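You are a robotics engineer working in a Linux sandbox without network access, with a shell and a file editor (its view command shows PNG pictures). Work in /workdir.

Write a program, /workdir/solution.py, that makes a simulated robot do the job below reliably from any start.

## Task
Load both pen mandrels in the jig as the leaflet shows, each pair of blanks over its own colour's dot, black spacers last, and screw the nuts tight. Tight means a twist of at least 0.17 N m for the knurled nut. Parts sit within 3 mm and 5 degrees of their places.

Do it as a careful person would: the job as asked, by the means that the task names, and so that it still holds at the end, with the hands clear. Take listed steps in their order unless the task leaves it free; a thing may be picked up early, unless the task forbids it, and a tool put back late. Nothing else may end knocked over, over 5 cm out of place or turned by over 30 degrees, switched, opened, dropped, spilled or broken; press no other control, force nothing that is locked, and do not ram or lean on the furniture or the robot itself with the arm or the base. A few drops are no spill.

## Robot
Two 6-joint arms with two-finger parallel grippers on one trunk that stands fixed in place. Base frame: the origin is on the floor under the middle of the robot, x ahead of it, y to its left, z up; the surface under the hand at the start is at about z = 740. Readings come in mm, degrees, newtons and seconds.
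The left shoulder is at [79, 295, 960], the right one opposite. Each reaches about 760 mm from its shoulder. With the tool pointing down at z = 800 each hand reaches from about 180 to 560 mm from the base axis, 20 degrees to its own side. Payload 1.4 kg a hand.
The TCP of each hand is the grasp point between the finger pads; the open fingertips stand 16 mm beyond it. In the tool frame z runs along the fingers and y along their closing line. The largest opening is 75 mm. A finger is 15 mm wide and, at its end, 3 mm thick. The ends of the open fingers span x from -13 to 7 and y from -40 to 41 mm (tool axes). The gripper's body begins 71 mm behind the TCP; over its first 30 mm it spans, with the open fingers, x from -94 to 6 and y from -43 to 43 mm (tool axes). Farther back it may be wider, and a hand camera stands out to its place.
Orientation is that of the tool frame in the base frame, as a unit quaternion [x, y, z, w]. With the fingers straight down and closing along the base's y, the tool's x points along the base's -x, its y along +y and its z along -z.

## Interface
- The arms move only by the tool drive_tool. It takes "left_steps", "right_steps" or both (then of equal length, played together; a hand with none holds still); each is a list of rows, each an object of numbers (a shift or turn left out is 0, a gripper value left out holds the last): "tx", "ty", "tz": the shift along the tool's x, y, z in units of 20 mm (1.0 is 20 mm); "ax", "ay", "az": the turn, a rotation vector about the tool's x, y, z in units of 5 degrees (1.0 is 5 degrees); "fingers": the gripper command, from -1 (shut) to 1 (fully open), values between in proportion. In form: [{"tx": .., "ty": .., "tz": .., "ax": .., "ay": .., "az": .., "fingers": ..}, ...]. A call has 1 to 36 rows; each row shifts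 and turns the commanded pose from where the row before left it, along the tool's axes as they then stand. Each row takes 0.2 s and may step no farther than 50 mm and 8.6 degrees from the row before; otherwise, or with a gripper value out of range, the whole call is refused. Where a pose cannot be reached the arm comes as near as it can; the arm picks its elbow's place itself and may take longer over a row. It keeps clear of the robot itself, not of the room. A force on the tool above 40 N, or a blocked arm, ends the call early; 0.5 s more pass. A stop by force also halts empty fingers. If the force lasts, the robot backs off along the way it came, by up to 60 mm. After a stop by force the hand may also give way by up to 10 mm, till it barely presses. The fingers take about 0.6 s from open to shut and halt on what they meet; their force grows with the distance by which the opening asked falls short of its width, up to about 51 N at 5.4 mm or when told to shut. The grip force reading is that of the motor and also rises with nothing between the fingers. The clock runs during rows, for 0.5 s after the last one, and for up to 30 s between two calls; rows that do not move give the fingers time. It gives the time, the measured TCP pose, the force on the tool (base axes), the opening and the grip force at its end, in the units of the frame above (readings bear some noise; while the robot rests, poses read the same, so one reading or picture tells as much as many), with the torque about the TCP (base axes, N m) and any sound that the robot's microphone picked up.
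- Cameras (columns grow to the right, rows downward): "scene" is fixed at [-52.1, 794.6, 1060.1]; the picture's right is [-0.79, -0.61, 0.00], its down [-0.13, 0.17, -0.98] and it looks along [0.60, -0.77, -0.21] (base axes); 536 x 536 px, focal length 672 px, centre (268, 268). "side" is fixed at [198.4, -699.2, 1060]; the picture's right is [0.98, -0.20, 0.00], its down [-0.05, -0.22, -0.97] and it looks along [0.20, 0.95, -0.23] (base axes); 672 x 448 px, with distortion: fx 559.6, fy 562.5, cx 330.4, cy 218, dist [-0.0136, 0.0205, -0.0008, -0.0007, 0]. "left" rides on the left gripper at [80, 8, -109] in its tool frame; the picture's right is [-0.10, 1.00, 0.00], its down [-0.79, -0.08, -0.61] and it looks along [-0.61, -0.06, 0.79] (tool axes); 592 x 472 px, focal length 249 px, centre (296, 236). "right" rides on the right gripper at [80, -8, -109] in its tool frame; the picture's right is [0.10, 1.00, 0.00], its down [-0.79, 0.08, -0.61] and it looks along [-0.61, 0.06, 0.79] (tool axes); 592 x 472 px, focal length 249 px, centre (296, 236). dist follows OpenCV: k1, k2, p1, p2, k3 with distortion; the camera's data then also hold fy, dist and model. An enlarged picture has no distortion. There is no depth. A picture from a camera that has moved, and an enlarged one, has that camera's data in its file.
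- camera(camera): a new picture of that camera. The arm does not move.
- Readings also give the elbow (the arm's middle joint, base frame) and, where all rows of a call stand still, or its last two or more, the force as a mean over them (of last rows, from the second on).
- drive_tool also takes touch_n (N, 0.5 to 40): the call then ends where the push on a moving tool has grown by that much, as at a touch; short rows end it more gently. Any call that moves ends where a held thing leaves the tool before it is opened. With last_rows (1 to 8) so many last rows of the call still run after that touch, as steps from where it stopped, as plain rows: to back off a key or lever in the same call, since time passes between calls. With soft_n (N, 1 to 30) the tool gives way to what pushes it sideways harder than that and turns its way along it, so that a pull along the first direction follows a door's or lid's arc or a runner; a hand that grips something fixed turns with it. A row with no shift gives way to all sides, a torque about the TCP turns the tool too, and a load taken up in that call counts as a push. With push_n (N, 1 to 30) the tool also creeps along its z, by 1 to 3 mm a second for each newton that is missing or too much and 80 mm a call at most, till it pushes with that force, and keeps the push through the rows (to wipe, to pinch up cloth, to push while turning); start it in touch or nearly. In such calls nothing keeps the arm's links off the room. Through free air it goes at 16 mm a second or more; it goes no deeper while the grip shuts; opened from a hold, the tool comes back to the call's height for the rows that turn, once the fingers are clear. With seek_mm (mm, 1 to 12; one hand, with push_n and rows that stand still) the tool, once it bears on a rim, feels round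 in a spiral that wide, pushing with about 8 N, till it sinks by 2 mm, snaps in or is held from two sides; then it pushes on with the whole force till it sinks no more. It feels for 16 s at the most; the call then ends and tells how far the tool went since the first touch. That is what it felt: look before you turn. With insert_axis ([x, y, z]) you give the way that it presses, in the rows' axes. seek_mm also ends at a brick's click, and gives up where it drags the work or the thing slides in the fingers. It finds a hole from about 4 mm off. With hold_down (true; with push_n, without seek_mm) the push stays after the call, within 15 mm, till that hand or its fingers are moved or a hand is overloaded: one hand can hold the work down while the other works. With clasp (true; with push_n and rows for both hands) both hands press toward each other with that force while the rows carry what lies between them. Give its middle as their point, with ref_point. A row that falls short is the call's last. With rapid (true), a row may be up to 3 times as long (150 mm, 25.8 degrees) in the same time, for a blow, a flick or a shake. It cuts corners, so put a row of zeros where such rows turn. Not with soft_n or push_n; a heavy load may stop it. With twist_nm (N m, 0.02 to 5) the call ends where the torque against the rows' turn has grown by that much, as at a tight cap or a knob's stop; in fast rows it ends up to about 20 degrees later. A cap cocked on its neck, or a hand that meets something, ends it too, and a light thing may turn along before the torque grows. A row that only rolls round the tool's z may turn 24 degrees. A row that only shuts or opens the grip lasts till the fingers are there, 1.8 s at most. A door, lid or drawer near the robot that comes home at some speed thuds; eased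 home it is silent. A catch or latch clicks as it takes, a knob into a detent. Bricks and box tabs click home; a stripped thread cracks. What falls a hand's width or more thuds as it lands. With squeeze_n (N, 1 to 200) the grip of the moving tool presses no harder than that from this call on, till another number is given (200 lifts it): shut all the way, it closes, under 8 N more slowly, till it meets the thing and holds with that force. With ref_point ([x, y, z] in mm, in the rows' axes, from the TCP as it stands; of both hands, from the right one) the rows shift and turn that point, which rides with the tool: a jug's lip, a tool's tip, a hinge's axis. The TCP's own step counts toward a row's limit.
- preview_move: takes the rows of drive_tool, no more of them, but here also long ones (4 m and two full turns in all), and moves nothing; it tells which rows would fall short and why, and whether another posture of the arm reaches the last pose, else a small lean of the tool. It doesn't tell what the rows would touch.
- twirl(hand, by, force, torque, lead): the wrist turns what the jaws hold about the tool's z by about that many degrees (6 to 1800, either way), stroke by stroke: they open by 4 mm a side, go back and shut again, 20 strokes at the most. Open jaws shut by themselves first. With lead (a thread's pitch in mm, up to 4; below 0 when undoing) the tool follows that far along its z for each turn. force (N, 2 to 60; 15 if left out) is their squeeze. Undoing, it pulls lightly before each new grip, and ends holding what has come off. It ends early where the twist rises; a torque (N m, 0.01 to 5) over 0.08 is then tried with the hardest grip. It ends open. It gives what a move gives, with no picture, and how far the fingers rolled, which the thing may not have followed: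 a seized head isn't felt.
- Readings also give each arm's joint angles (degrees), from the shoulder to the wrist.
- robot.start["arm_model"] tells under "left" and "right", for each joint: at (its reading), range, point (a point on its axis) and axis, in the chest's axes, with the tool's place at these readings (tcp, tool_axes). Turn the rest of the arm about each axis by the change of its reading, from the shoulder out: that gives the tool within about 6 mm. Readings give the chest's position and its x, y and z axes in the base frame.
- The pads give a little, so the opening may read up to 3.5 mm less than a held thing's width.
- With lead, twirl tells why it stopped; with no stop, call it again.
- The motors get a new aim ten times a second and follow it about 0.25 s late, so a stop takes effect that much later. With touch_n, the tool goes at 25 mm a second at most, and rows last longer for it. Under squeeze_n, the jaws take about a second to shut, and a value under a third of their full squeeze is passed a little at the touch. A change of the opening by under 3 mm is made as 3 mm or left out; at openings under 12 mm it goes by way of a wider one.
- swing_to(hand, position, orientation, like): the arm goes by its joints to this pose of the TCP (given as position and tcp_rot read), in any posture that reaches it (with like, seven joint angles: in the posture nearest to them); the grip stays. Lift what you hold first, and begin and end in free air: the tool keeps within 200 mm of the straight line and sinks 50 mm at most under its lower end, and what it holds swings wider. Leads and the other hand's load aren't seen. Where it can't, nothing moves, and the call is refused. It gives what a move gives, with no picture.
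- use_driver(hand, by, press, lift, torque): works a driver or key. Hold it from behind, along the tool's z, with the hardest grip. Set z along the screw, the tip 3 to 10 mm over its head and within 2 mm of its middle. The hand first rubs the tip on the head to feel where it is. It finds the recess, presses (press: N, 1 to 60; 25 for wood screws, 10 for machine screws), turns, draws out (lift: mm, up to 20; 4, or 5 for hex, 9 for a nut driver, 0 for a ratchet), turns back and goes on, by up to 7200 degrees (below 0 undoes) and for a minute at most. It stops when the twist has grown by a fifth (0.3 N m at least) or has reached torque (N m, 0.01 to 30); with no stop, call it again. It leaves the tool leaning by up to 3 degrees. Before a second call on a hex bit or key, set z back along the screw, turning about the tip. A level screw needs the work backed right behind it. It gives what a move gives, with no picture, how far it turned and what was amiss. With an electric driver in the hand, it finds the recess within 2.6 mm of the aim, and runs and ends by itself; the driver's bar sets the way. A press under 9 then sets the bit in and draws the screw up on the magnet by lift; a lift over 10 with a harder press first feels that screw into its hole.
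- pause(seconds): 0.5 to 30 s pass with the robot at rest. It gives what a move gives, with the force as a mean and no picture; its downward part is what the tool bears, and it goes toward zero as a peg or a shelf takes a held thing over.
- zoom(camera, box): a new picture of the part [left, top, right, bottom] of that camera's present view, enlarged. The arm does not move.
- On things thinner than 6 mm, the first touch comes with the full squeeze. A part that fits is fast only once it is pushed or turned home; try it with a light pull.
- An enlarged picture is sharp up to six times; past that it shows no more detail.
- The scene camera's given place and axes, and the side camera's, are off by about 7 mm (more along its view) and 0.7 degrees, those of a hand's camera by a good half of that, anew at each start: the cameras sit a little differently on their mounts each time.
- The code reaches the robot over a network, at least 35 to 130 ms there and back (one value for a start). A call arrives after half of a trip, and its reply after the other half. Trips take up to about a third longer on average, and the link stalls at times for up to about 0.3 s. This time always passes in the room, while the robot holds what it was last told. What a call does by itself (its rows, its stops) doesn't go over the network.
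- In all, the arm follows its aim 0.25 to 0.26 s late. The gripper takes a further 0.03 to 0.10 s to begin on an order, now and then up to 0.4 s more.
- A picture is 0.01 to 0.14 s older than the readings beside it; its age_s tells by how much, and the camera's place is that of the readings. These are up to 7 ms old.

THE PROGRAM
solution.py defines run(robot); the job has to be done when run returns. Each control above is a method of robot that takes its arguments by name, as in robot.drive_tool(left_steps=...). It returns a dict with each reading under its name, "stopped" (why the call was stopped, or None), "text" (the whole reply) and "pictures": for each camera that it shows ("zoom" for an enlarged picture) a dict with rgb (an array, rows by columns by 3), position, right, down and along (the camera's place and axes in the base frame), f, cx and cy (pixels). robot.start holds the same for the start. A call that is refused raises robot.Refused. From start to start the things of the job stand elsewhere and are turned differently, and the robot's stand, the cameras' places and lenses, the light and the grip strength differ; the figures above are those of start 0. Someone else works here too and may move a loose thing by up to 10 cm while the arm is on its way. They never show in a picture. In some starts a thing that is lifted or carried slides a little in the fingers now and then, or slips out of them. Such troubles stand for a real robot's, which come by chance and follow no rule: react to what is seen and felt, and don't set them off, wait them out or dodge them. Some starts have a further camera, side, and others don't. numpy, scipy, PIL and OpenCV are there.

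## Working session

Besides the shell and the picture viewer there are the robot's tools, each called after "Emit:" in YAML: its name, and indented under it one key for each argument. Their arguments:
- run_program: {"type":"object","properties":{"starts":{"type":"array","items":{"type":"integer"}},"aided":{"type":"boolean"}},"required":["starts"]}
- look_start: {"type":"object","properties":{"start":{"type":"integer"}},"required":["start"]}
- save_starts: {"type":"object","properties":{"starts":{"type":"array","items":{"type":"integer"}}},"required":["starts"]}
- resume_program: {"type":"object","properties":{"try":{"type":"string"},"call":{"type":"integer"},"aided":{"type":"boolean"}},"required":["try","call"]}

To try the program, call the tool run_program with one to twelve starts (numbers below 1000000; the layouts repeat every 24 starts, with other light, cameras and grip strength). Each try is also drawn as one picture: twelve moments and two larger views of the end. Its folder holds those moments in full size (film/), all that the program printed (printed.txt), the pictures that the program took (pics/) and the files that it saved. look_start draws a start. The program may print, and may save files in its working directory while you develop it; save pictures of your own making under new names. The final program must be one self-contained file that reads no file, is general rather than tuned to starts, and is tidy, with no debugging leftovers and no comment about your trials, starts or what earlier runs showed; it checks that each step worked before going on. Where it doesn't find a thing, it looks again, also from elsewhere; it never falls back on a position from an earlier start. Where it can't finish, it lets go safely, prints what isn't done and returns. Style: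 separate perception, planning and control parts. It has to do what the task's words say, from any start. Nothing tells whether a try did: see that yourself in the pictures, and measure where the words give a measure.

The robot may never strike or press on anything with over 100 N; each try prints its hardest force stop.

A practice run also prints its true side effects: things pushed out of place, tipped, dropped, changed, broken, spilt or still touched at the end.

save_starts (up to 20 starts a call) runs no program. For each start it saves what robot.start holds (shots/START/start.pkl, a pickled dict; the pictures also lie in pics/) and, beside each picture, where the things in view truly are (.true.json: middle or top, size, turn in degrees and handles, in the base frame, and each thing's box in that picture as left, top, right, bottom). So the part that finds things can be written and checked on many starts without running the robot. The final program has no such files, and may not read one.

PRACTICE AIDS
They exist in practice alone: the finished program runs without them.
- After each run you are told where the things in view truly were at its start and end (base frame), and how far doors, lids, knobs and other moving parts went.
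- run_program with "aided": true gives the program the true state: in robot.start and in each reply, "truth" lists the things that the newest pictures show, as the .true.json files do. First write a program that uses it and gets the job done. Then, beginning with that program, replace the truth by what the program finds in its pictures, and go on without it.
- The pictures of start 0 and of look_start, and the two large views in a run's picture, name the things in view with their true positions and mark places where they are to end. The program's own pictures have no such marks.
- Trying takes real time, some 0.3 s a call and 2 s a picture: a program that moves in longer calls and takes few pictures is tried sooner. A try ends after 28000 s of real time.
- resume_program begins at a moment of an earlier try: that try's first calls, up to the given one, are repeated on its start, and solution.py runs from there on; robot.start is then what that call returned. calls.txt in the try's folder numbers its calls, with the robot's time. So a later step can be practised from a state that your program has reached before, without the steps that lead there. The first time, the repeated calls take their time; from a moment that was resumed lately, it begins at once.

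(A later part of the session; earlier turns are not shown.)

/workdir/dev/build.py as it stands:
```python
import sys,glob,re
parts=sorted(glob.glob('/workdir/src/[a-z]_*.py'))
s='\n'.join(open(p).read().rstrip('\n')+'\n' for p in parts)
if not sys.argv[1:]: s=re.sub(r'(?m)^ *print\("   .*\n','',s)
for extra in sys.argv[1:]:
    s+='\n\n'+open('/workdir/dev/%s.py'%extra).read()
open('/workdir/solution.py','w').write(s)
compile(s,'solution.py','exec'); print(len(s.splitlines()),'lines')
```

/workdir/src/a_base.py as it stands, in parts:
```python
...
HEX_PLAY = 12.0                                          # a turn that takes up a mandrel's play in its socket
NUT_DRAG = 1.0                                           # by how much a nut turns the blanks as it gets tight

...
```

```bash
cd /workdir; python3 dev/build.py; python3 dev/lint.py; grep -n "print(" solution.py; wc solution.py
```

```text
3306 lines
unused global _ 47
dups ['x']
unused arg jig_contour eye 509
3218:                print(f"Trying again: {trouble}.")
3276:                print(f"Setback: {trouble}.")
3293:                print(f"The {stack.colour} side still lacks: {', '.join(ORDER[len(stack.bodies):])}.")
3295:                print(f"The nut on the {stack.colour} side is not tight.")
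3302:        print("Both mandrels are loaded and their nuts are tight.")
3304:        print(f"The job is not done: {reason}.")
  3306  19837 165551 solution.py
```

Emit:
run_program:
  starts: [228,229,230,231,232,233,234,235,236,237,238,239]

```text
start 228: the program ran to its end; ended at 2016 s after 1051 calls; force stops 0; side effects: none; picture: runs/079_start228/film.png
truly, at the start (base frame, mm): pen mandrel middle [436.0, 300.0, 871.0], turned -90.0 degrees; steel bushing middle [527.0, -157.0, 745.0], turned -134.0 degrees; purple pen blank middle [513.0, 191.0, 765.0], turned 94.0 degrees; brass bushing middle [574.0, -197.0, 746.0], turned 177.0 degrees; purple pen blank middle [582.0, 308.0, 765.0], turned -44.0 degrees; steel bushing middle [352.0, -192.0, 745.0], turned 113.0 degrees; black spacer middle [271.0, -55.0, 748.0], turned 129.0 degrees; pen mandrel middle [504.0, 300.0, 871.0], turned -90.0 degrees; steel bushing middle [557.0, 49.0, 745.0], turned 160.0 degrees; yellow pen blank middle [351.0, 98.0, 765.0], turned -129.0 degrees; brass bushing middle [558.0, 16.0, 746.0], turned 98.0 degrees; yellow pen blank middle [604.0, 253.0, 765.0], turned 179.0 degrees; steel bushing middle [243.0, 175.0, 745.0], turned 110.0 degrees; black spacer middle [264.0, 71.0, 748.0], turned -33.0 degrees; knurled nut middle [275.0, -187.0, 745.0], turned -4.0 degrees; knurled nut middle [401.0, -119.0, 745.0], turned -2.0 degrees
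truly, at the end (base frame, mm): pen mandrel middle [440.0, -5.0, 871.0], turned -154.0 degrees; steel bushing middle [440.0, -5.0, 829.0], turned -114.0 degrees; purple pen blank middle [440.0, 105.0, 860.0], turned 89.0 degrees; brass bushing middle [440.0, -4.0, 891.0], turned -156.0 degrees; purple pen blank middle [440.0, 105.0, 922.0], turned -2.0 degrees; steel bushing middle [440.0, 105.0, 829.0], turned 154.0 degrees; black spacer middle [440.0, 106.0, 966.0], turned 168.0 degrees; pen mandrel middle [440.0, 105.0, 870.0], turned -94.0 degrees; steel bushing middle [440.0, 106.0, 952.0], turned -150.0 degrees; yellow pen blank middle [440.0, -5.0, 860.0], turned 178.0 degrees; brass bushing middle [440.0, 105.0, 891.0], turned 45.0 degrees; yellow pen blank middle [440.0, -4.0, 922.0], turned 179.0 degrees; steel bushing middle [440.0, -4.0, 952.0], turned 64.0 degrees; black spacer middle [440.0, -4.0, 966.0], turned -71.0 degrees; knurled nut middle [440.0, -5.0, 979.0], turned 98.0 degrees; knurled nut middle [440.0, 105.0, 979.0], turned 33.0 degrees
Setback: the right arm was stopped: stopped in row 6 (right hand): the held thing left the tool; the commanded pose is now the measured one.
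Setback: the left arm was stopped: stopped in row 11 (left hand): the held thing left the tool; the commanded pose is now the measured one.
Setback: the left arm was stopped: stopped in row 6 (left hand): the held thing left the tool; the commanded pose is now the measured one.
Both mandrels are loaded and their nuts are tight.

start 229: the program ran to its end; ended at 2021 s after 1073 calls; force stops 0; side effects: none; picture: runs/079_start229/film.png
truly, at the start (base frame, mm): pen mandrel middle [436.0, 300.0, 871.0], turned -90.0 degrees; steel bushing middle [566.0, -8.0, 745.0], turned 2.0 degrees; purple pen blank middle [285.0, 242.0, 765.0], turned -133.0 degrees; brass bushing middle [355.0, -44.0, 746.0], turned -125.0 degrees; purple pen blank middle [230.0, 118.0, 765.0], turned 77.0 degrees; steel bushing middle [507.0, 19.0, 745.0], turned -53.0 degrees; black spacer middle [380.0, -225.0, 748.0], turned -82.0 degrees; pen mandrel middle [504.0, 300.0, 871.0], turned -90.0 degrees; steel bushing middle [302.0, -51.0, 745.0], turned -30.0 degrees; yellow pen blank middle [409.0, 192.0, 765.0], turned -66.0 degrees; brass bushing middle [289.0, 48.0, 746.0], turned 29.0 degrees; yellow pen blank middle [463.0, 211.0, 765.0], turned -138.0 degrees; steel bushing middle [416.0, -73.0, 745.0], turned -161.0 degrees; black spacer middle [338.0, 98.0, 748.0], turned 34.0 degrees; knurled nut middle [267.0, 2.0, 745.0], turned -86.0 degrees; knurled nut middle [605.0, -70.0, 745.0], turned -130.0 degrees
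truly, at the end (base frame, mm): pen mandrel middle [440.0, -5.0, 871.0], turned -154.0 degrees; steel bushing middle [440.0, 105.0, 952.0], turned 24.0 degrees; purple pen blank middle [440.0, 105.0, 922.0], turned -93.0 degrees; brass bushing middle [440.0, -5.0, 891.0], turned -121.0 degrees; purple pen blank middle [440.0, 105.0, 860.0], turned 176.0 degrees; steel bushing middle [440.0, 105.0, 829.0], turned -94.0 degrees; black spacer middle [440.0, -5.0, 966.0], turned -61.0 degrees; pen mandrel middle [440.0, 105.0, 871.0], turned -94.0 degrees; steel bushing middle [440.0, -5.0, 829.0], turned 1.0 degrees; yellow pen blank middle [440.0, -5.0, 860.0], turned -92.0 degrees; brass bushing middle [440.0, 105.0, 891.0], turned 45.0 degrees; yellow pen blank middle [440.0, -5.0, 922.0], turned -93.0 degrees; steel bushing middle [440.0, -5.0, 952.0], turned -173.0 degrees; black spacer middle [440.0, 105.0, 966.0], turned 29.0 degrees; knurled nut middle [440.0, 105.0, 979.0], turned -15.0 degrees; knurled nut middle [440.0, -5.0, 979.0], turned -125.0 degrees
Setback: the left arm fell short.
Setback: the left arm fell short.
Setback: the fingers did not close on the nut as they should.
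Both mandrels are loaded and their nuts are tight.

start 230: the program ran to its end; ended at 2242 s after 1153 calls; force stops 0; side effects: none; picture: runs/079_start230/film.png
truly, at the start (base frame, mm): pen mandrel middle [536.0, 300.0, 871.0], turned -90.0 degrees; steel bushing middle [619.0, -21.0, 745.0], turned -111.0 degrees; purple pen blank middle [389.0, 99.0, 765.0], turned -148.0 degrees; brass bushing middle [446.0, 132.0, 746.0], turned -156.0 degrees; purple pen blank middle [634.0, 128.0, 765.0], turned -169.0 degrees; steel bushing middle [449.0, 97.0, 745.0], turned 26.0 degrees; black spacer middle [384.0, -14.0, 748.0], turned -54.0 degrees; pen mandrel middle [604.0, 300.0, 871.0], turned -90.0 degrees; steel bushing middle [728.0, -180.0, 745.0], turned 34.0 degrees; yellow pen blank middle [438.0, 172.0, 765.0], turned -139.0 degrees; brass bushing middle [679.0, 67.0, 746.0], turned 155.0 degrees; yellow pen blank middle [661.0, 186.0, 765.0], turned -139.0 degrees; steel bushing middle [477.0, -166.0, 745.0], turned -174.0 degrees; black spacer middle [449.0, 247.0, 748.0], turned -73.0 degrees; knurled nut middle [360.0, -196.0, 745.0], turned -163.0 degrees; knurled nut middle [439.0, 24.0, 745.0], turned 132.0 degrees
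truly, at the end (base frame, mm): pen mandrel middle [540.0, 105.0, 871.0], turned -94.0 degrees; steel bushing middle [540.0, -5.0, 952.0], turned -102.0 degrees; purple pen blank middle [540.0, 105.0, 860.0], turned -93.0 degrees; brass bushing middle [540.0, 105.0, 891.0], turned -148.0 degrees; purple pen blank middle [540.0, 105.0, 922.0], turned -92.0 degrees; steel bushing middle [540.0, 105.0, 829.0], turned 62.0 degrees; black spacer middle [540.0, -5.0, 966.0], turned -74.0 degrees; pen mandrel middle [540.0, -5.0, 871.0], turned -153.0 degrees; steel bushing middle [540.0, 105.0, 952.0], turned 77.0 degrees; yellow pen blank middle [540.0, -5.0, 860.0], turned 178.0 degrees; brass bushing middle [540.0, -5.0, 891.0], turned -178.0 degrees; yellow pen blank middle [540.0, -5.0, 922.0], turned 177.0 degrees; steel bushing middle [540.0, -5.0, 829.0], turned 176.0 degrees; black spacer middle [540.0, 105.0, 966.0], turned -97.0 degrees; knurled nut middle [540.0, -5.0, 979.0], turned 163.0 degrees; knurled nut middle [540.0, 105.0, 979.0], turned 137.0 degrees
Setback: the steel is not seen where it should be.
Setback: the fingers do not get round the steel.
Both mandrels are loaded and their nuts are tight.

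start 231: the program ran to its end; ended at 924 s after 451 calls; force stops 0; side effects: pm blank2d on the floor; picture: runs/079_start231/film.png
truly, at the start (base frame, mm): pen mandrel middle [436.0, 250.0, 871.0], turned -90.0 degrees; steel bushing middle [551.0, -278.0, 745.0], turned 105.0 degrees; purple pen blank middle [264.0, 226.0, 765.0], turned -60.0 degrees; brass bushing middle [588.0, 13.0, 746.0], turned 3.0 degrees; purple pen blank middle [421.0, 145.0, 765.0], turned -94.0 degrees; steel bushing middle [547.0, -233.0, 745.0], turned 108.0 degrees; black spacer middle [330.0, -251.0, 748.0], turned -16.0 degrees; pen mandrel middle [504.0, 250.0, 871.0], turned -90.0 degrees; steel bushing middle [228.0, -139.0, 745.0], turned 75.0 degrees; yellow pen blank middle [273.0, 149.0, 765.0], turned 177.0 degrees; brass bushing middle [291.0, -165.0, 746.0], turned -71.0 degrees; yellow pen blank middle [253.0, 18.0, 765.0], turned 53.0 degrees; steel bushing middle [558.0, -42.0, 745.0], turned 118.0 degrees; black spacer middle [305.0, -68.0, 748.0], turned 45.0 degrees; knurled nut middle [290.0, -122.0, 745.0], turned -35.0 degrees; knurled nut middle [549.0, 38.0, 745.0], turned 98.0 degrees
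truly, at the end (base frame, mm): pen mandrel middle [440.0, -55.0, 871.0], turned -153.0 degrees; steel bushing middle [440.0, -55.0, 829.0], turned 139.0 degrees; purple pen blank middle [264.0, 226.0, 765.0], turned -60.0 degrees; brass bushing middle [588.0, 13.0, 746.0], turned 3.0 degrees; purple pen blank middle [421.0, 145.0, 765.0], turned -94.0 degrees; steel bushing middle [440.0, 55.0, 829.0], turned 142.0 degrees; black spacer middle [330.0, -251.0, 748.0], turned -16.0 degrees; pen mandrel middle [440.0, 55.0, 871.0], turned -93.0 degrees; steel bushing middle [228.0, -139.0, 745.0], turned 75.0 degrees; yellow pen blank middle [273.0, 149.0, 765.0], turned 177.0 degrees; brass bushing middle [291.0, -165.0, 746.0], turned -71.0 degrees; yellow pen blank middle [-423.0, -558.0, 9.0], turned 61.0 degrees; steel bushing middle [558.0, -42.0, 745.0], turned 118.0 degrees; black spacer middle [305.0, -68.0, 748.0], turned 45.0 degrees; knurled nut middle [290.0, -122.0, 745.0], turned -35.0 degrees; knurled nut middle [549.0, 38.0, 745.0], turned 98.0 degrees
Setback: the right arm was stopped: stopped in row 33 (right hand): the held thing left the tool; the commanded pose is now the measured one.
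The job is not done: a thing is not found again (yellow).
The purple side still lacks: blank, brass, blank, steel, spacer, nut.
The yellow side still lacks: blank, brass, blank, steel, spacer, nut.

start 232: the program ran to its end; ended at 1999 s after 1053 calls; force stops 0; side effects: none; picture: runs/079_start232/film.png
truly, at the start (base frame, mm): pen mandrel middle [536.0, 350.0, 871.0], turned -90.0 degrees; steel bushing middle [380.0, -158.0, 745.0], turned 168.0 degrees; purple pen blank middle [404.0, 316.0, 765.0], turned -145.0 degrees; brass bushing middle [399.0, 95.0, 746.0], turned 40.0 degrees; purple pen blank middle [632.0, 152.0, 765.0], turned -136.0 degrees; steel bushing middle [410.0, 230.0, 745.0], turned 142.0 degrees; black spacer middle [449.0, 122.0, 748.0], turned 68.0 degrees; pen mandrel middle [604.0, 350.0, 871.0], turned -90.0 degrees; steel bushing middle [553.0, -23.0, 745.0], turned 70.0 degrees; yellow pen blank middle [625.0, 253.0, 765.0], turned 120.0 degrees; brass bushing middle [434.0, 5.0, 746.0], turned 107.0 degrees; yellow pen blank middle [476.0, 195.0, 765.0], turned -175.0 degrees; steel bushing middle [632.0, -96.0, 745.0], turned -82.0 degrees; black spacer middle [539.0, 208.0, 748.0], turned -32.0 degrees; knurled nut middle [380.0, 7.0, 745.0], turned 127.0 degrees; knurled nut middle [449.0, -110.0, 745.0], turned -55.0 degrees
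truly, at the end (base frame, mm): pen mandrel middle [540.0, 155.0, 871.0], turned -93.0 degrees; steel bushing middle [540.0, 45.0, 829.0], turned -166.0 degrees; purple pen blank middle [540.0, 155.0, 860.0], turned 179.0 degrees; brass bushing middle [540.0, 155.0, 891.0], turned 57.0 degrees; purple pen blank middle [540.0, 155.0, 922.0], turned -92.0 degrees; steel bushing middle [540.0, 155.0, 829.0], turned 144.0 degrees; black spacer middle [540.0, 155.0, 966.0], turned 63.0 degrees; pen mandrel middle [540.0, 45.0, 871.0], turned -154.0 degrees; steel bushing middle [540.0, 155.0, 952.0], turned 50.0 degrees; yellow pen blank middle [540.0, 46.0, 922.0], turned 88.0 degrees; brass bushing middle [540.0, 45.0, 891.0], turned 107.0 degrees; yellow pen blank middle [540.0, 45.0, 860.0], turned -180.0 degrees; steel bushing middle [540.0, 45.0, 952.0], turned -62.0 degrees; black spacer middle [540.0, 45.0, 966.0], turned -14.0 degrees; knurled nut middle [540.0, 155.0, 979.0], turned 144.0 degrees; knurled nut middle [540.0, 45.0, 979.0], turned -73.0 degrees
Both mandrels are loaded and their nuts are tight.

start 233: the program ran to its end; ended at 2227 s after 1238 calls; force stops 0; side effects: none; picture: runs/079_start233/film.png
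truly, at the start (base frame, mm): pen mandrel middle [436.0, 300.0, 871.0], turned -90.0 degrees; steel bushing middle [371.0, -71.0, 745.0], turned 64.0 degrees; purple pen blank middle [563.0, 195.0, 765.0], turned -90.0 degrees; brass bushing middle [520.0, 212.0, 746.0], turned -11.0 degrees; purple pen blank middle [556.0, 54.0, 765.0], turned -142.0 degrees; steel bushing middle [520.0, 9.0, 745.0], turned 132.0 degrees; black spacer middle [356.0, -224.0, 748.0], turned -135.0 degrees; pen mandrel middle [504.0, 300.0, 871.0], turned -90.0 degrees; steel bushing middle [269.0, 42.0, 745.0], turned 52.0 degrees; yellow pen blank middle [241.0, -35.0, 765.0], turned 137.0 degrees; brass bushing middle [410.0, -165.0, 746.0], turned 155.0 degrees; yellow pen blank middle [353.0, 83.0, 765.0], turned -137.0 degrees; steel bushing middle [469.0, -246.0, 745.0], turned -114.0 degrees; black spacer middle [361.0, -6.0, 748.0], turned 112.0 degrees; knurled nut middle [295.0, -153.0, 745.0], turned -65.0 degrees; knurled nut middle [521.0, -210.0, 745.0], turned -152.0 degrees
truly, at the end (base frame, mm): pen mandrel middle [440.0, -5.0, 871.0], turned -154.0 degrees; steel bushing middle [440.0, -5.0, 952.0], turned 72.0 degrees; purple pen blank middle [440.0, 105.0, 860.0], turned -93.0 degrees; brass bushing middle [440.0, 105.0, 891.0], turned -9.0 degrees; purple pen blank middle [440.0, 105.0, 922.0], turned -93.0 degrees; steel bushing middle [440.0, 105.0, 952.0], turned 52.0 degrees; black spacer middle [440.0, 105.0, 966.0], turned -107.0 degrees; pen mandrel middle [440.0, 105.0, 870.0], turned -94.0 degrees; steel bushing middle [440.0, 105.0, 829.0], turned 78.0 degrees; yellow pen blank middle [440.0, -5.0, 922.0], turned -92.0 degrees; brass bushing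 middle [440.0, -5.0, 891.0], turned 171.0 degrees; yellow pen blank middle [440.0, -5.0, 860.0], turned -90.0 degrees; steel bushing middle [440.0, -5.0, 829.0], turned -84.0 degrees; black spacer middle [440.0, -5.0, 966.0], turned 105.0 degrees; knurled nut middle [440.0, 105.0, 979.0], turned -32.0 degrees; knurled nut middle [440.0, -5.0, 979.0], turned -114.0 degrees
Setback: the brass is not seen where it should be.
Both mandrels are loaded and their nuts are tight.

start 234: the program ran to its end; ended at 1979 s after 1016 calls; force stops 0; side effects: none; picture: runs/079_start234/film.png
truly, at the start (base frame, mm): pen mandrel middle [436.0, 250.0, 871.0], turned -90.0 degrees; steel bushing middle [437.0, -204.0, 745.0], turned -41.0 degrees; purple pen blank middle [347.0, 68.0, 765.0], turned -98.0 degrees; brass bushing middle [232.0, -129.0, 746.0], turned -39.0 degrees; purple pen blank middle [322.0, 158.0, 765.0], turned -56.0 degrees; steel bushing middle [587.0, 65.0, 745.0], turned -99.0 degrees; black spacer middle [381.0, -269.0, 748.0], turned -130.0 degrees; pen mandrel middle [504.0, 250.0, 871.0], turned -90.0 degrees; steel bushing middle [267.0, -108.0, 745.0], turned -133.0 degrees; yellow pen blank middle [548.0, 69.0, 765.0], turned 70.0 degrees; brass bushing middle [537.0, 2.0, 746.0], turned 125.0 degrees; yellow pen blank middle [550.0, 111.0, 765.0], turned 78.0 degrees; steel bushing middle [231.0, -223.0, 745.0], turned -51.0 degrees; black spacer middle [401.0, -132.0, 748.0], turned 114.0 degrees; knurled nut middle [327.0, -151.0, 745.0], turned 32.0 degrees; knurled nut middle [496.0, -193.0, 745.0], turned 58.0 degrees
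truly, at the end (base frame, mm): pen mandrel middle [440.0, -55.0, 871.0], turned -154.0 degrees; steel bushing middle [440.0, -55.0, 829.0], turned -20.0 degrees; purple pen blank middle [440.0, 55.0, 860.0], turned -91.0 degrees; brass bushing middle [440.0, 55.0, 891.0], turned 18.0 degrees; purple pen blank middle [440.0, 55.0, 922.0], turned -4.0 degrees; steel bushing middle [440.0, -55.0, 952.0], turned -114.0 degrees; black spacer middle [440.0, 55.0, 966.0], turned -89.0 degrees; pen mandrel middle [440.0, 55.0, 870.0], turned -154.0 degrees; steel bushing middle [440.0, 55.0, 829.0], turned -105.0 degrees; yellow pen blank middle [440.0, -55.0, 922.0], turned -90.0 degrees; brass bushing middle [440.0, -55.0, 891.0], turned 63.0 degrees; yellow pen blank middle [440.0, -55.0, 860.0], turned 91.0 degrees; steel bushing middle [440.0, 55.0, 952.0], turned 7.0 degrees; black spacer middle [440.0, -55.0, 966.0], turned 119.0 degrees; knurled nut middle [440.0, 55.0, 979.0], turned 67.0 degrees; knurled nut middle [440.0, -55.0, 979.0], turned 93.0 degrees
Both mandrels are loaded and their nuts are tight.

start 235: the program ran to its end; ended at 2023 s after 1054 calls; force stops 0; side effects: none; picture: runs/079_start235/film.png
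truly, at the start (base frame, mm): pen mandrel middle [536.0, 250.0, 871.0], turned -90.0 degrees; steel bushing middle [433.0, 16.0, 745.0], turned 22.0 degrees; purple pen blank middle [617.0, 148.0, 765.0], turned 13.0 degrees; brass bushing middle [538.0, -262.0, 746.0], turned 131.0 degrees; purple pen blank middle [407.0, 162.0, 765.0], turned -59.0 degrees; steel bushing middle [396.0, -272.0, 745.0], turned -28.0 degrees; black spacer middle [344.0, -224.0, 748.0], turned -47.0 degrees; pen mandrel middle [604.0, 250.0, 871.0], turned -90.0 degrees; steel bushing middle [436.0, 99.0, 745.0], turned 171.0 degrees; yellow pen blank middle [543.0, 168.0, 765.0], turned -63.0 degrees; brass bushing middle [478.0, -149.0, 746.0], turned 177.0 degrees; yellow pen blank middle [334.0, 227.0, 765.0], turned 168.0 degrees; steel bushing middle [435.0, -75.0, 745.0], turned -168.0 degrees; black spacer middle [638.0, -67.0, 748.0], turned 158.0 degrees; knurled nut middle [376.0, -14.0, 745.0], turned 62.0 degrees; knurled nut middle [484.0, -204.0, 745.0], turned -107.0 degrees
truly, at the end (base frame, mm): pen mandrel middle [540.0, 55.0, 871.0], turned -93.0 degrees; steel bushing middle [540.0, 55.0, 829.0], turned 39.0 degrees; purple pen blank middle [540.0, 55.0, 922.0], turned -2.0 degrees; brass bushing middle [540.0, 55.0, 891.0], turned -171.0 degrees; purple pen blank middle [540.0, 55.0, 860.0], turned 0.0 degrees; steel bushing middle [540.0, -55.0, 952.0], turned 3.0 degrees; black spacer middle [540.0, -55.0, 966.0], turned -15.0 degrees; pen mandrel middle [540.0, -55.0, 870.0], turned -153.0 degrees; steel bushing middle [540.0, 55.0, 952.0], turned 170.0 degrees; yellow pen blank middle [540.0, -55.0, 922.0], turned 177.0 degrees; brass bushing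 middle [540.0, -55.0, 891.0], turned -165.0 degrees; yellow pen blank middle [540.0, -55.0, 860.0], turned 89.0 degrees; steel bushing middle [540.0, -55.0, 829.0], turned -165.0 degrees; black spacer middle [540.0, 55.0, 966.0], turned -157.0 degrees; knurled nut middle [540.0, 55.0, 979.0], turned 67.0 degrees; knurled nut middle [540.0, -55.0, 979.0], turned -103.0 degrees
Both mandrels are loaded and their nuts are tight.

start 236: the program ran to its end; ended at 1986 s after 976 calls; force stops 0; side effects: none; picture: runs/079_start236/film.png
truly, at the start (base frame, mm): pen mandrel middle [486.0, 200.0, 871.0], turned -90.0 degrees; steel bushing middle [368.0, 64.0, 745.0], turned -70.0 degrees; purple pen blank middle [478.0, 107.0, 765.0], turned -13.0 degrees; brass bushing middle [617.0, -140.0, 746.0], turned -170.0 degrees; purple pen blank middle [385.0, 143.0, 765.0], turned 156.0 degrees; steel bushing middle [381.0, -77.0, 745.0], turned 154.0 degrees; black spacer middle [469.0, -272.0, 748.0], turned 169.0 degrees; pen mandrel middle [554.0, 200.0, 871.0], turned -90.0 degrees; steel bushing middle [565.0, -179.0, 745.0], turned 151.0 degrees; yellow pen blank middle [332.0, -40.0, 765.0], turned 125.0 degrees; brass bushing middle [375.0, -184.0, 746.0], turned -180.0 degrees; yellow pen blank middle [365.0, -140.0, 765.0], turned -24.0 degrees; steel bushing middle [513.0, -211.0, 745.0], turned 64.0 degrees; black spacer middle [307.0, -224.0, 748.0], turned -108.0 degrees; knurled nut middle [299.0, -267.0, 745.0], turned -22.0 degrees; knurled nut middle [450.0, -181.0, 745.0], turned 8.0 degrees
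truly, at the end (base frame, mm): pen mandrel middle [490.0, 5.0, 870.0], turned -94.0 degrees; steel bushing middle [490.0, 5.0, 829.0], turned -82.0 degrees; purple pen blank middle [490.0, 5.0, 922.0], turned -4.0 degrees; brass bushing middle [490.0, -105.0, 891.0], turned 173.0 degrees; purple pen blank middle [490.0, 5.0, 860.0], turned 180.0 degrees; steel bushing middle [490.0, -105.0, 952.0], turned 137.0 degrees; black spacer middle [490.0, -105.0, 966.0], turned 176.0 degrees; pen mandrel middle [490.0, -105.0, 870.0], turned -154.0 degrees; steel bushing middle [490.0, 5.0, 952.0], turned 157.0 degrees; yellow pen blank middle [490.0, -105.0, 860.0], turned 90.0 degrees; brass bushing middle [490.0, 5.0, 891.0], turned 140.0 degrees; yellow pen blank middle [490.0, -105.0, 922.0], turned -92.0 degrees; steel bushing middle [490.0, -105.0, 829.0], turned 67.0 degrees; black spacer middle [490.0, 5.0, 966.0], turned -85.0 degrees; knurled nut middle [490.0, 5.0, 979.0], turned -66.0 degrees; knurled nut middle [490.0, -105.0, 979.0], turned 5.0 degrees
Setback: the nut is not seen where it should be.
Setback: the right arm fell short.
Both mandrels are loaded and their nuts are tight.

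start 237: the program ran to its end; ended at 1991 s after 1028 calls; force stops 0; side effects: none; picture: runs/079_start237/film.png
truly, at the start (base frame, mm): pen mandrel middle [436.0, 300.0, 871.0], turned -90.0 degrees; steel bushing middle [432.0, -157.0, 745.0], turned -42.0 degrees; purple pen blank middle [570.0, 11.0, 765.0], turned -150.0 degrees; brass bushing middle [360.0, -122.0, 746.0], turned 167.0 degrees; purple pen blank middle [571.0, 63.0, 765.0], turned -169.0 degrees; steel bushing middle [389.0, 236.0, 745.0], turned 164.0 degrees; black spacer middle [368.0, -50.0, 748.0], turned -149.0 degrees; pen mandrel middle [504.0, 300.0, 871.0], turned -90.0 degrees; steel bushing middle [488.0, -83.0, 745.0], turned 105.0 degrees; yellow pen blank middle [531.0, 71.0, 765.0], turned -141.0 degrees; brass bushing middle [331.0, 114.0, 746.0], turned -61.0 degrees; yellow pen blank middle [300.0, 33.0, 765.0], turned -54.0 degrees; steel bushing middle [545.0, -36.0, 745.0], turned 13.0 degrees; black spacer middle [272.0, -45.0, 748.0], turned -60.0 degrees; knurled nut middle [328.0, -165.0, 745.0], turned -24.0 degrees; knurled nut middle [223.0, -229.0, 745.0], turned 112.0 degrees
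truly, at the end (base frame, mm): pen mandrel middle [440.0, -5.0, 870.0], turned -153.0 degrees; steel bushing middle [440.0, -5.0, 829.0], turned -39.0 degrees; purple pen blank middle [440.0, 105.0, 860.0], turned -1.0 degrees; brass bushing middle [440.0, 105.0, 891.0], turned -168.0 degrees; purple pen blank middle [440.0, 105.0, 922.0], turned -93.0 degrees; steel bushing middle [440.0, 105.0, 829.0], turned 128.0 degrees; black spacer middle [440.0, 105.0, 966.0], turned -155.0 degrees; pen mandrel middle [440.0, 105.0, 871.0], turned -94.0 degrees; steel bushing middle [440.0, -5.0, 952.0], turned 105.0 degrees; yellow pen blank middle [440.0, -5.0, 922.0], turned 177.0 degrees; brass bushing middle [440.0, -5.0, 891.0], turned -75.0 degrees; yellow pen blank middle [440.0, -5.0, 860.0], turned -3.0 degrees; steel bushing middle [440.0, 105.0, 952.0], turned 26.0 degrees; black spacer middle [440.0, -5.0, 966.0], turned -49.0 degrees; knurled nut middle [440.0, 105.0, 979.0], turned 24.0 degrees; knurled nut middle [440.0, -5.0, 979.0], turned 158.0 degrees
Setback: the steel is not seen where it should be.
Both mandrels are loaded and their nuts are tight.

start 238: the program ran to its end; ended at 1855 s after 941 calls; force stops 0; side effects: none; picture: runs/079_start238/film.png
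truly, at the start (base frame, mm): pen mandrel middle [436.0, 300.0, 871.0], turned -90.0 degrees; steel bushing middle [384.0, 160.0, 745.0], turned 86.0 degrees; purple pen blank middle [353.0, 199.0, 765.0], turned 104.0 degrees; brass bushing middle [322.0, -175.0, 746.0], turned -165.0 degrees; purple pen blank middle [344.0, -17.0, 765.0], turned -174.0 degrees; steel bushing middle [348.0, 113.0, 745.0], turned 66.0 degrees; black spacer middle [240.0, -229.0, 748.0], turned 13.0 degrees; pen mandrel middle [504.0, 300.0, 871.0], turned -90.0 degrees; steel bushing middle [429.0, 192.0, 745.0], turned 16.0 degrees; yellow pen blank middle [566.0, 41.0, 765.0], turned 124.0 degrees; brass bushing middle [381.0, -114.0, 746.0], turned -46.0 degrees; yellow pen blank middle [289.0, 247.0, 765.0], turned 23.0 degrees; steel bushing middle [255.0, -68.0, 745.0], turned 49.0 degrees; black spacer middle [527.0, 91.0, 748.0], turned -124.0 degrees; knurled nut middle [325.0, -85.0, 745.0], turned 171.0 degrees; knurled nut middle [442.0, -93.0, 745.0], turned 154.0 degrees
truly, at the end (base frame, mm): pen mandrel middle [440.0, -5.0, 871.0], turned -154.0 degrees; steel bushing middle [440.0, 105.0, 952.0], turned 92.0 degrees; purple pen blank middle [440.0, 105.0, 922.0], turned 85.0 degrees; brass bushing middle [440.0, 105.0, 891.0], turned -149.0 degrees; purple pen blank middle [440.0, 105.0, 860.0], turned -92.0 degrees; steel bushing middle [440.0, 105.0, 829.0], turned 78.0 degrees; black spacer middle [440.0, 105.0, 966.0], turned 62.0 degrees; pen mandrel middle [440.0, 105.0, 870.0], turned -94.0 degrees; steel bushing middle [440.0, -5.0, 952.0], turned -7.0 degrees; yellow pen blank middle [440.0, -5.0, 922.0], turned -3.0 degrees; brass bushing middle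 [440.0, -5.0, 891.0], turned -31.0 degrees; yellow pen blank middle [440.0, -5.0, 860.0], turned 89.0 degrees; steel bushing middle [440.0, -5.0, 829.0], turned 78.0 degrees; black spacer middle [440.0, -5.0, 966.0], turned -64.0 degrees; knurled nut middle [440.0, 105.0, 979.0], turned -142.0 degrees; knurled nut middle [440.0, -5.0, 979.0], turned 156.0 degrees
Both mandrels are loaded and their nuts are tight.

start 239: the program ran to its end; ended at 2352 s after 1181 calls; force stops 0; side effects: none; picture: runs/079_start239/film.png
truly, at the start (base frame, mm): pen mandrel middle [536.0, 300.0, 871.0], turned -90.0 degrees; steel bushing middle [663.0, -193.0, 745.0], turned -109.0 degrees; purple pen blank middle [561.0, 207.0, 765.0], turned 54.0 degrees; brass bushing middle [389.0, 71.0, 746.0], turned 102.0 degrees; purple pen blank middle [689.0, 116.0, 765.0], turned 57.0 degrees; steel bushing middle [637.0, 99.0, 745.0], turned -63.0 degrees; black spacer middle [464.0, -76.0, 748.0], turned -164.0 degrees; pen mandrel middle [604.0, 300.0, 871.0], turned -90.0 degrees; steel bushing middle [370.0, -109.0, 745.0], turned -176.0 degrees; yellow pen blank middle [446.0, 243.0, 765.0], turned 129.0 degrees; brass bushing middle [423.0, 102.0, 746.0], turned -171.0 degrees; yellow pen blank middle [730.0, 327.0, 765.0], turned 57.0 degrees; steel bushing middle [515.0, -114.0, 745.0], turned -80.0 degrees; black spacer middle [611.0, -64.0, 748.0], turned 12.0 degrees; knurled nut middle [546.0, -232.0, 745.0], turned 117.0 degrees; knurled nut middle [349.0, -19.0, 745.0], turned -94.0 degrees
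truly, at the end (base frame, mm): pen mandrel middle [540.0, 105.0, 871.0], turned -94.0 degrees; steel bushing middle [540.0, 105.0, 952.0], turned -47.0 degrees; purple pen blank middle [540.0, 105.0, 860.0], turned 90.0 degrees; brass bushing middle [540.0, 105.0, 891.0], turned 122.0 degrees; purple pen blank middle [540.0, 105.0, 922.0], turned 89.0 degrees; steel bushing middle [540.0, 105.0, 829.0], turned -43.0 degrees; black spacer middle [540.0, 105.0, 966.0], turned -138.0 degrees; pen mandrel middle [540.0, -5.0, 871.0], turned -154.0 degrees; steel bushing middle [540.0, -5.0, 829.0], turned -174.0 degrees; yellow pen blank middle [540.0, -5.0, 922.0], turned 178.0 degrees; brass bushing middle [540.0, -5.0, 891.0], turned -172.0 degrees; yellow pen blank middle [540.0, -5.0, 860.0], turned 89.0 degrees; steel bushing middle [540.0, -5.0, 952.0], turned -75.0 degrees; black spacer middle [540.0, -5.0, 966.0], turned -3.0 degrees; knurled nut middle [540.0, -5.0, 979.0], turned 120.0 degrees; knurled nut middle [540.0, 105.0, 979.0], turned -57.0 degrees
Setback: the yellow is not seen where it should be.
Setback: the left arm was stopped: stopped in row 8 (left hand): the held thing left the tool; the commanded pose is now the measured one.
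Setback: the left arm was stopped: stopped in row 6 (left hand): the held thing left the tool; the commanded pose is now the measured one.
Both mandrels are loaded and their nuts are tight.
```

```bash
cd /workdir; cp solution.py /tmp/solution_079.py; rm -rf /tmp/src_079; cp -r src /tmp/src_079; ls runs/079_start231 runs/079_start231/film; tail -30 runs/079_start231/printed.txt; grep -n "left the tool" runs/079_start231/calls.txt | head; df -h /workdir | tail -1
```

```text
runs/079_start231:
calls.txt
film
film.png
pics
printed.txt
solution.py

runs/079_start231/film:
00_0s.png
01_29s.png
02_73s.png
03_124s.png
04_158s.png
05_231s.png
06_288s.png
07_401s.png
08_497s.png
09_625s.png
10_870s.png
11_924s.png
Setback: the right arm was stopped: stopped in row 33 (right hand): the held thing left the tool; the commanded pose is now the measured one.
The job is not done: a thing is not found again (yellow).
The purple side still lacks: blank, brass, blank, steel, spacer, nut.
The yellow side still lacks: blank, brass, blank, steel, spacer, nut.
/dev/vda        252G   60G   23G  73% /
```

View /workdir/runs/079_start231/film.png

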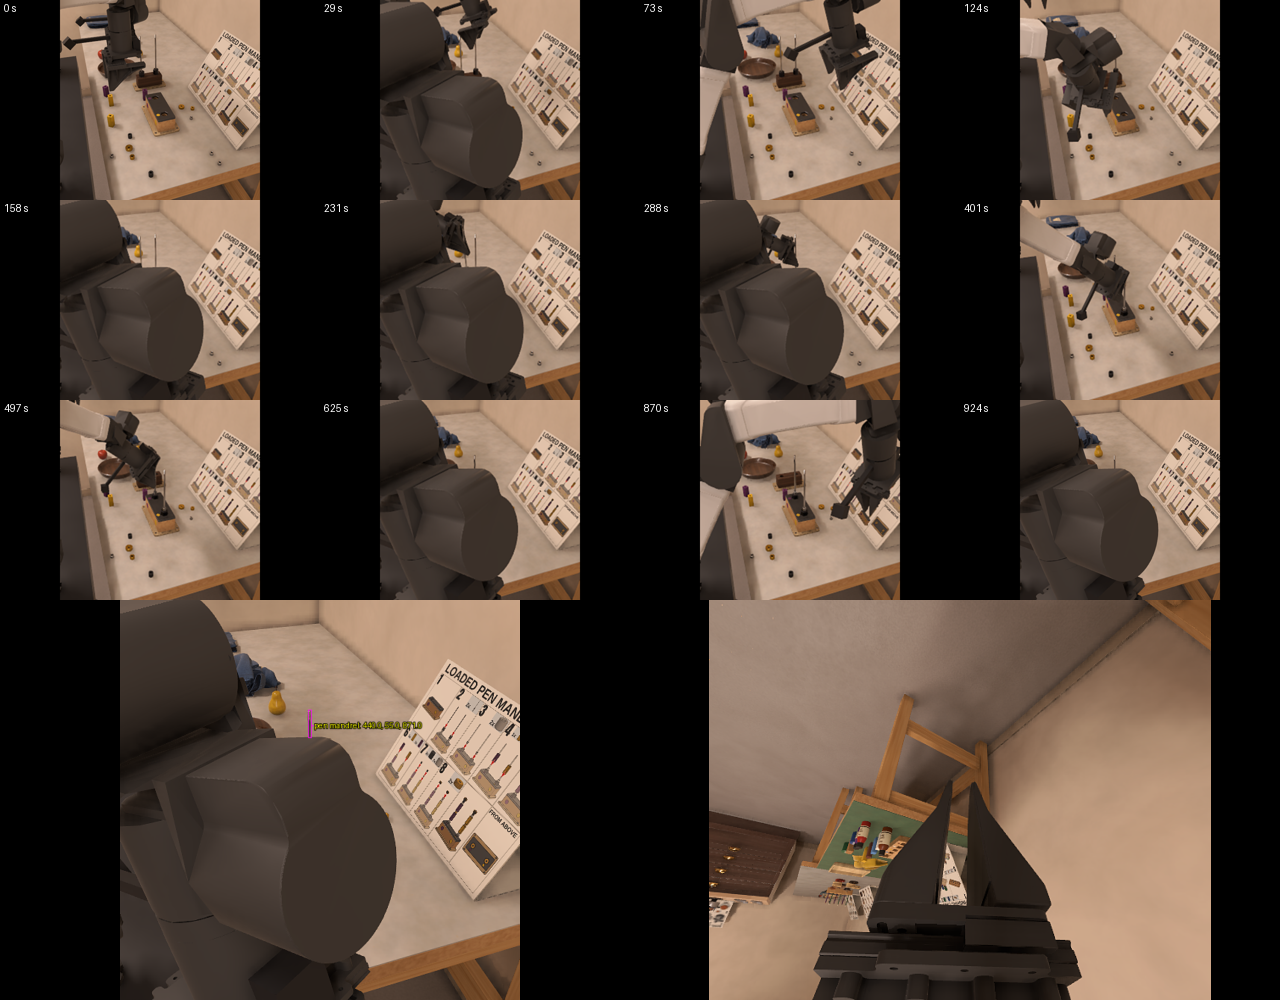

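```bash
cd /workdir; head -3 runs/079_start231/calls.txt | cut -c1-300; awk '{print}' runs/079_start231/calls.txt | cut -c1-160 | sed -n 330,400p
```

```text
1 3.0 s drive_tool
2 6.6 s drive_tool
3 7.3 s swing_to
330 610.0 s zoom
331 610.9 s zoom
332 618.3 s swing_to
333 625.3 s drive_tool
334 630.5 s drive_tool
335 630.6 s zoom
336 630.7 s zoom
337 631.5 s zoom
338 632.3 s zoom
339 642.9 s drive_tool
340 643.0 s zoom
341 643.0 s zoom
342 649.8 s drive_tool
343 649.9 s zoom
344 650.0 s zoom
345 650.7 s zoom
346 659.1 s drive_tool
347 659.2 s zoom
348 659.3 s zoom
349 659.9 s zoom
350 661.4 s swing_to
351 666.7 s drive_tool
352 673.6 s drive_tool
353 673.7 s zoom
354 673.8 s zoom
355 674.5 s zoom
356 686.8 s drive_tool
357 686.9 s zoom
358 687.0 s zoom
359 687.6 s zoom
360 688.4 s zoom
361 693.2 s drive_tool
362 693.3 s zoom
363 693.4 s zoom
364 694.3 s zoom
365 695.2 s zoom
366 696.9 s zoom
367 705.8 s drive_tool
368 705.9 s zoom
369 705.9 s zoom
370 706.5 s zoom
371 708.0 s swing_to
372 711.8 s drive_tool
373 719.9 s drive_tool
374 721.9 s drive_tool
375 721.9 s zoom
376 722.0 s zoom
377 722.8 s zoom
378 729.5 s zoom
379 741.2 s drive_tool
380 742.1 s drive_tool
381 742.2 s zoom
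382 742.3 s zoom
383 749.7 s drive_tool
384 749.8 s zoom
385 749.9 s zoom
386 750.6 s zoom
387 757.4 s drive_tool
388 757.5 s zoom
389 757.6 s zoom
390 758.5 s zoom
391 759.5 s zoom
392 765.2 s swing_to
393 773.0 s drive_tool
394 774.0 s drive_tool
395 781.0 s drive_tool
396 781.1 s zoom
397 781.2 s zoom
398 782.0 s zoom
399 793.6 s drive_tool
400 793.6 s zoom
```

```bash
cd /workdir; cat src/h_job.py
```

```text
# ======================================================================================
# The job
# ======================================================================================

class Job:
    MOST_SETBACKS = 20

    def __init__(self, robot):
        self.world = World()
        self.arms = [Arm(robot, side, self.world) for side in ("left", "right")]
        self.survey = Survey(self.arms, self.world)
        self.worker, self.transfer = None, None          # these stay set while a step is unfinished
        self.lost, self.doubted = None, []

    def call_up(self, arm):
        self.survey.take_turn(arm)
        self.worker = Worker(arm, self.world)
        return self.worker

    def take(self, transfer):
        worker, body = self.call_up(transfer.arm), transfer.body
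        try:
            worker.take(body, transfer.grip, transfer.taking)
        except Trouble as trouble:
            self.world.mishaps.append((transfer.arm.chain, body.pose @ transfer.grip.tool(transfer.taking)))
            self.doubt(body, isinstance(trouble, (Retry, Barred)))
            raise

    def doubt(self, body, mildly):
        """A thing that was not taken as planned is searched for anew, sooner or later."""
        in_hole = hole_under(self.world, body.at) is not None
        if not (in_hole and mildly):
            self.doubted.append(body)
        if body in self.world.bodies and self.doubted.count(body) > (2 if in_hole else 1 if mildly else 0):
            self.world.bodies.remove(body)

    def put_down(self, place, azimuth):
        """A part that has lain may roll or tip back, so it is left to be searched for."""
        part, self.lost = self.worker.put_down(place, self.transfer.grip, azimuth), place.at
        if not self.transfer.body.lying:
            self.worker.see_standing(part)

    def deliver(self, transfer):
        worker, goal, grip, kind = self.worker, transfer.goal, transfer.grip, transfer.body.kind
        if goal is None:
            return worker.set_mandrel_aside()
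        if isinstance(goal, Body):
            return self.put_down(goal, transfer.leaving)
        fit_in = {"mandrel": worker.insert_mandrel, "nut": worker.start_nut}.get(kind, worker.thread_part)
        for attempts_left in (3, 2, 1, 0):
            try:
                return fit_in(goal, self.world.jig.yaw + transfer.leaving + NUT_DRAG * (kind in BLANKS))
            except Trouble as trouble:
                if not worker.holds():
                    raise
                if not attempts_left:
                    entry = pose_of(goal.entry(transfer.body), self.world.jig.axes)
                    self.world.mishaps.append((transfer.arm.chain, entry @ grip.tool(transfer.leaving)))
                    raise
                print(f"Trying again: {trouble}.")
            if kind == "mandrel":
                worker.raise_mandrel()
            else:
                worker.arm.back_off()

    def turn_nut_over(self, stack):
        """A nut that has slid past the thread is tried the other way up."""
        transfer = overturning(self.arms, self.world, stack)
        if transfer is None:
            raise Hopeless("no hand can turn the nut over")
        self.transfer = replace(transfer, body=transfer.goal, taking=transfer.leaving)   # it is never put back
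        self.call_up(transfer.arm).take_nut_off(stack, transfer.grip, transfer.taking)
        self.deliver(self.transfer)

    def recover(self):
        """Get the hand empty and into the open after a setback."""
        worker, arm, transfer = self.worker, self.worker.arm, self.transfer
        kind, goal, self.lost = transfer.body.kind, transfer.goal, arm.pose[:3, 3]
        if worker.holds() and kind == "mandrel":
            return worker.set_mandrel_aside()
        if worker.holds():
            arm.back_off()
            return self.put_down(transfer.body, transfer.taking)
        arm.open(min(arm.gap + 2 * JAW_ROOM, FULL_GAP))
        arm.back_off()
        if (isinstance(goal, Stack) and goal.bodies and goal.needs == kind and kind in self.world.missing()
                and level_distance(self.lost, goal.socket) < 80):
            worker.look_on_rod(goal, kind, transfer.grip, self.world.jig.yaw + transfer.leaving)

    def step(self):
        """Do the next thing that is left to do."""
        loose_nuts = [stack for stack in self.world.stacks if stack.needs is None and not stack.tight]
        if self.worker:
            self.recover()
        elif self.world.missing():
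            self.survey.review(self.world.jig.at if self.lost is None else self.lost)
        elif loose_nuts and not loose_nuts[0].threaded:
            self.turn_nut_over(loose_nuts[0])
        elif loose_nuts:
            arm, grip, azimuth = best_wrench(self.arms, self.world, loose_nuts[0])
            self.call_up(arm).screw_down(loose_nuts[0], grip, azimuth)
        else:
            transfer = next_transfer(self.arms, self.world)
            if transfer is None:
                raise Hopeless("no hand can get at the next part")
            self.transfer = transfer
            self.take(transfer)
            self.deliver(transfer)
        self.worker = None

    def work(self):
        self.survey.run()
        setbacks = 0
        while self.worker or not all(stack.tight for stack in self.world.stacks):
            try:
                self.step()
            except Trouble as trouble:
                print(f"Setback: {trouble}.")
                setbacks += 1
                if setbacks > self.MOST_SETBACKS:
                    raise Hopeless("there were too many setbacks") from trouble

    def finish(self):
        """Leave the hands empty and clear, and tell what is left undone."""
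        for _ in range(2):
            with suppress(Trouble):
                if self.worker:
                    self.recover()
                self.worker = None
        for arm in self.arms:
            with suppress(Trouble):
                arm.park()
        for stack in self.world.stacks:
            if stack.needs:
                print(f"The {stack.colour} side still lacks: {', '.join(ORDER[len(stack.bodies):])}.")
            elif not stack.tight:
                print(f"The nut on the {stack.colour} side is not tight.")


def run(robot):
    job = Job(robot)
    try:
        job.work()
        print("Both mandrels are loaded and their nuts are tight.")
    except (Hopeless, Trouble) as reason:
        print(f"The job is not done: {reason}.")
    finally:
        job.finish()
```

```bash
cd /workdir; sed -i 's/^NUT_DRAG = 1.0 /NUT_DRAG = 3.0 /' src/a_base.py; grep -n "NUT_DRAG" src/*.py; python3 dev/build.py; python3 dev/lint.py; diff /tmp/solution_079.py solution.py; grep -n -i -E "start [0-9]|trial|earlier run|debug|TODO|truth|open\(\"|pickle|imwrite" solution.py
```

```text
src/a_base.py:41:NUT_DRAG = 3.0                                           # by how much a nut turns the blanks as it gets tight
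src/d_planning.py:546:    askew = wrap(blank.yaw - world.jig.yaw - NUT_DRAG, 90)
src/d_planning.py:547:    azimuths = np.arange(0, 360, 90) + NUT_DRAG + askew - np.clip(askew, -17, 17)   # in larger steps, it may jam
src/h_job.py:53:                return fit_in(goal, self.world.jig.yaw + transfer.leaving + NUT_DRAG * (kind in BLANKS))
3306 lines
unused global _ 47
dups ['x']
unused arg jig_contour eye 509
41c41
< NUT_DRAG = 1.0                                           # by how much a nut turns the blanks as it gets tight
---
> NUT_DRAG = 3.0                                           # by how much a nut turns the blanks as it gets tight
602:        trial = body.moved(0.0, turn)
603:        pixels, normals = view.trace(*contour(trial, view.eye, detail))
610:                best = replace(trial.moved(place - body.middle), score=float(scores[k]))
631:        for trial in found:
632:            trial.score = match(trial, view, 3, 0.5) or 0.0
633:        before, best = best.score, max(found + [best], key=lambda trial: trial.score)
668:    def best(trials, count):
669:        return sorted(trials, key=lambda trial: 0.003 * np.linalg.norm(trial.local(pinch)[:2]) - trial.score
670:                      + 0.2 * np.linalg.norm(trial.axes[:, 2] - mandrel.axes[:, 2]))[:count]
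672:    def rated(trial):
673:        return replace(trial, score=slide(trial, coarse, 3).score)
675:    def fitted(trial, sideways):
677:            trial = fit(trial, [each], freedom(trial, pinch, hinge, sideways), reaches, detail)
678:        return replace(trial, score=(match(trial, view, 3, 0.5) or 0.0) * looks_black(trial, view))
680:    trials = [pinched(mandrel, pinch, hinge, *pair) for pair in product(holds, swings)]
681:    trials = best([rated(trial) for trial in trials if view.shows(trial.point(SHANK * UP))], 6)
682:    trials = best([rated(replace(trial, axes=trial.axes @ yawed(spin))) for trial in trials for spin in spins], 5)
683:    return (best([fitted(*pair) for pair in product(trials, (1, 6))], 1) or [replace(mandrel, score=0.0)])[0]
1251:    def misses(trials):
1252:        points, found = trials[:, size * len(chains):].reshape(len(trials), -1, 3), []
1257:            errors, view, rows = trials[:, None, size * k:size * (k + 1)], shots[own[0]].view, np.isin(which, own)
1268:        trials = misses(values + np.vstack([np.zeros(len(values)), np.diag(spread * 1e-3)]))
1269:        miss, slope = trials[0], (trials[1:] - trials[0]).reshape(len(values), -1) * 1e3
```

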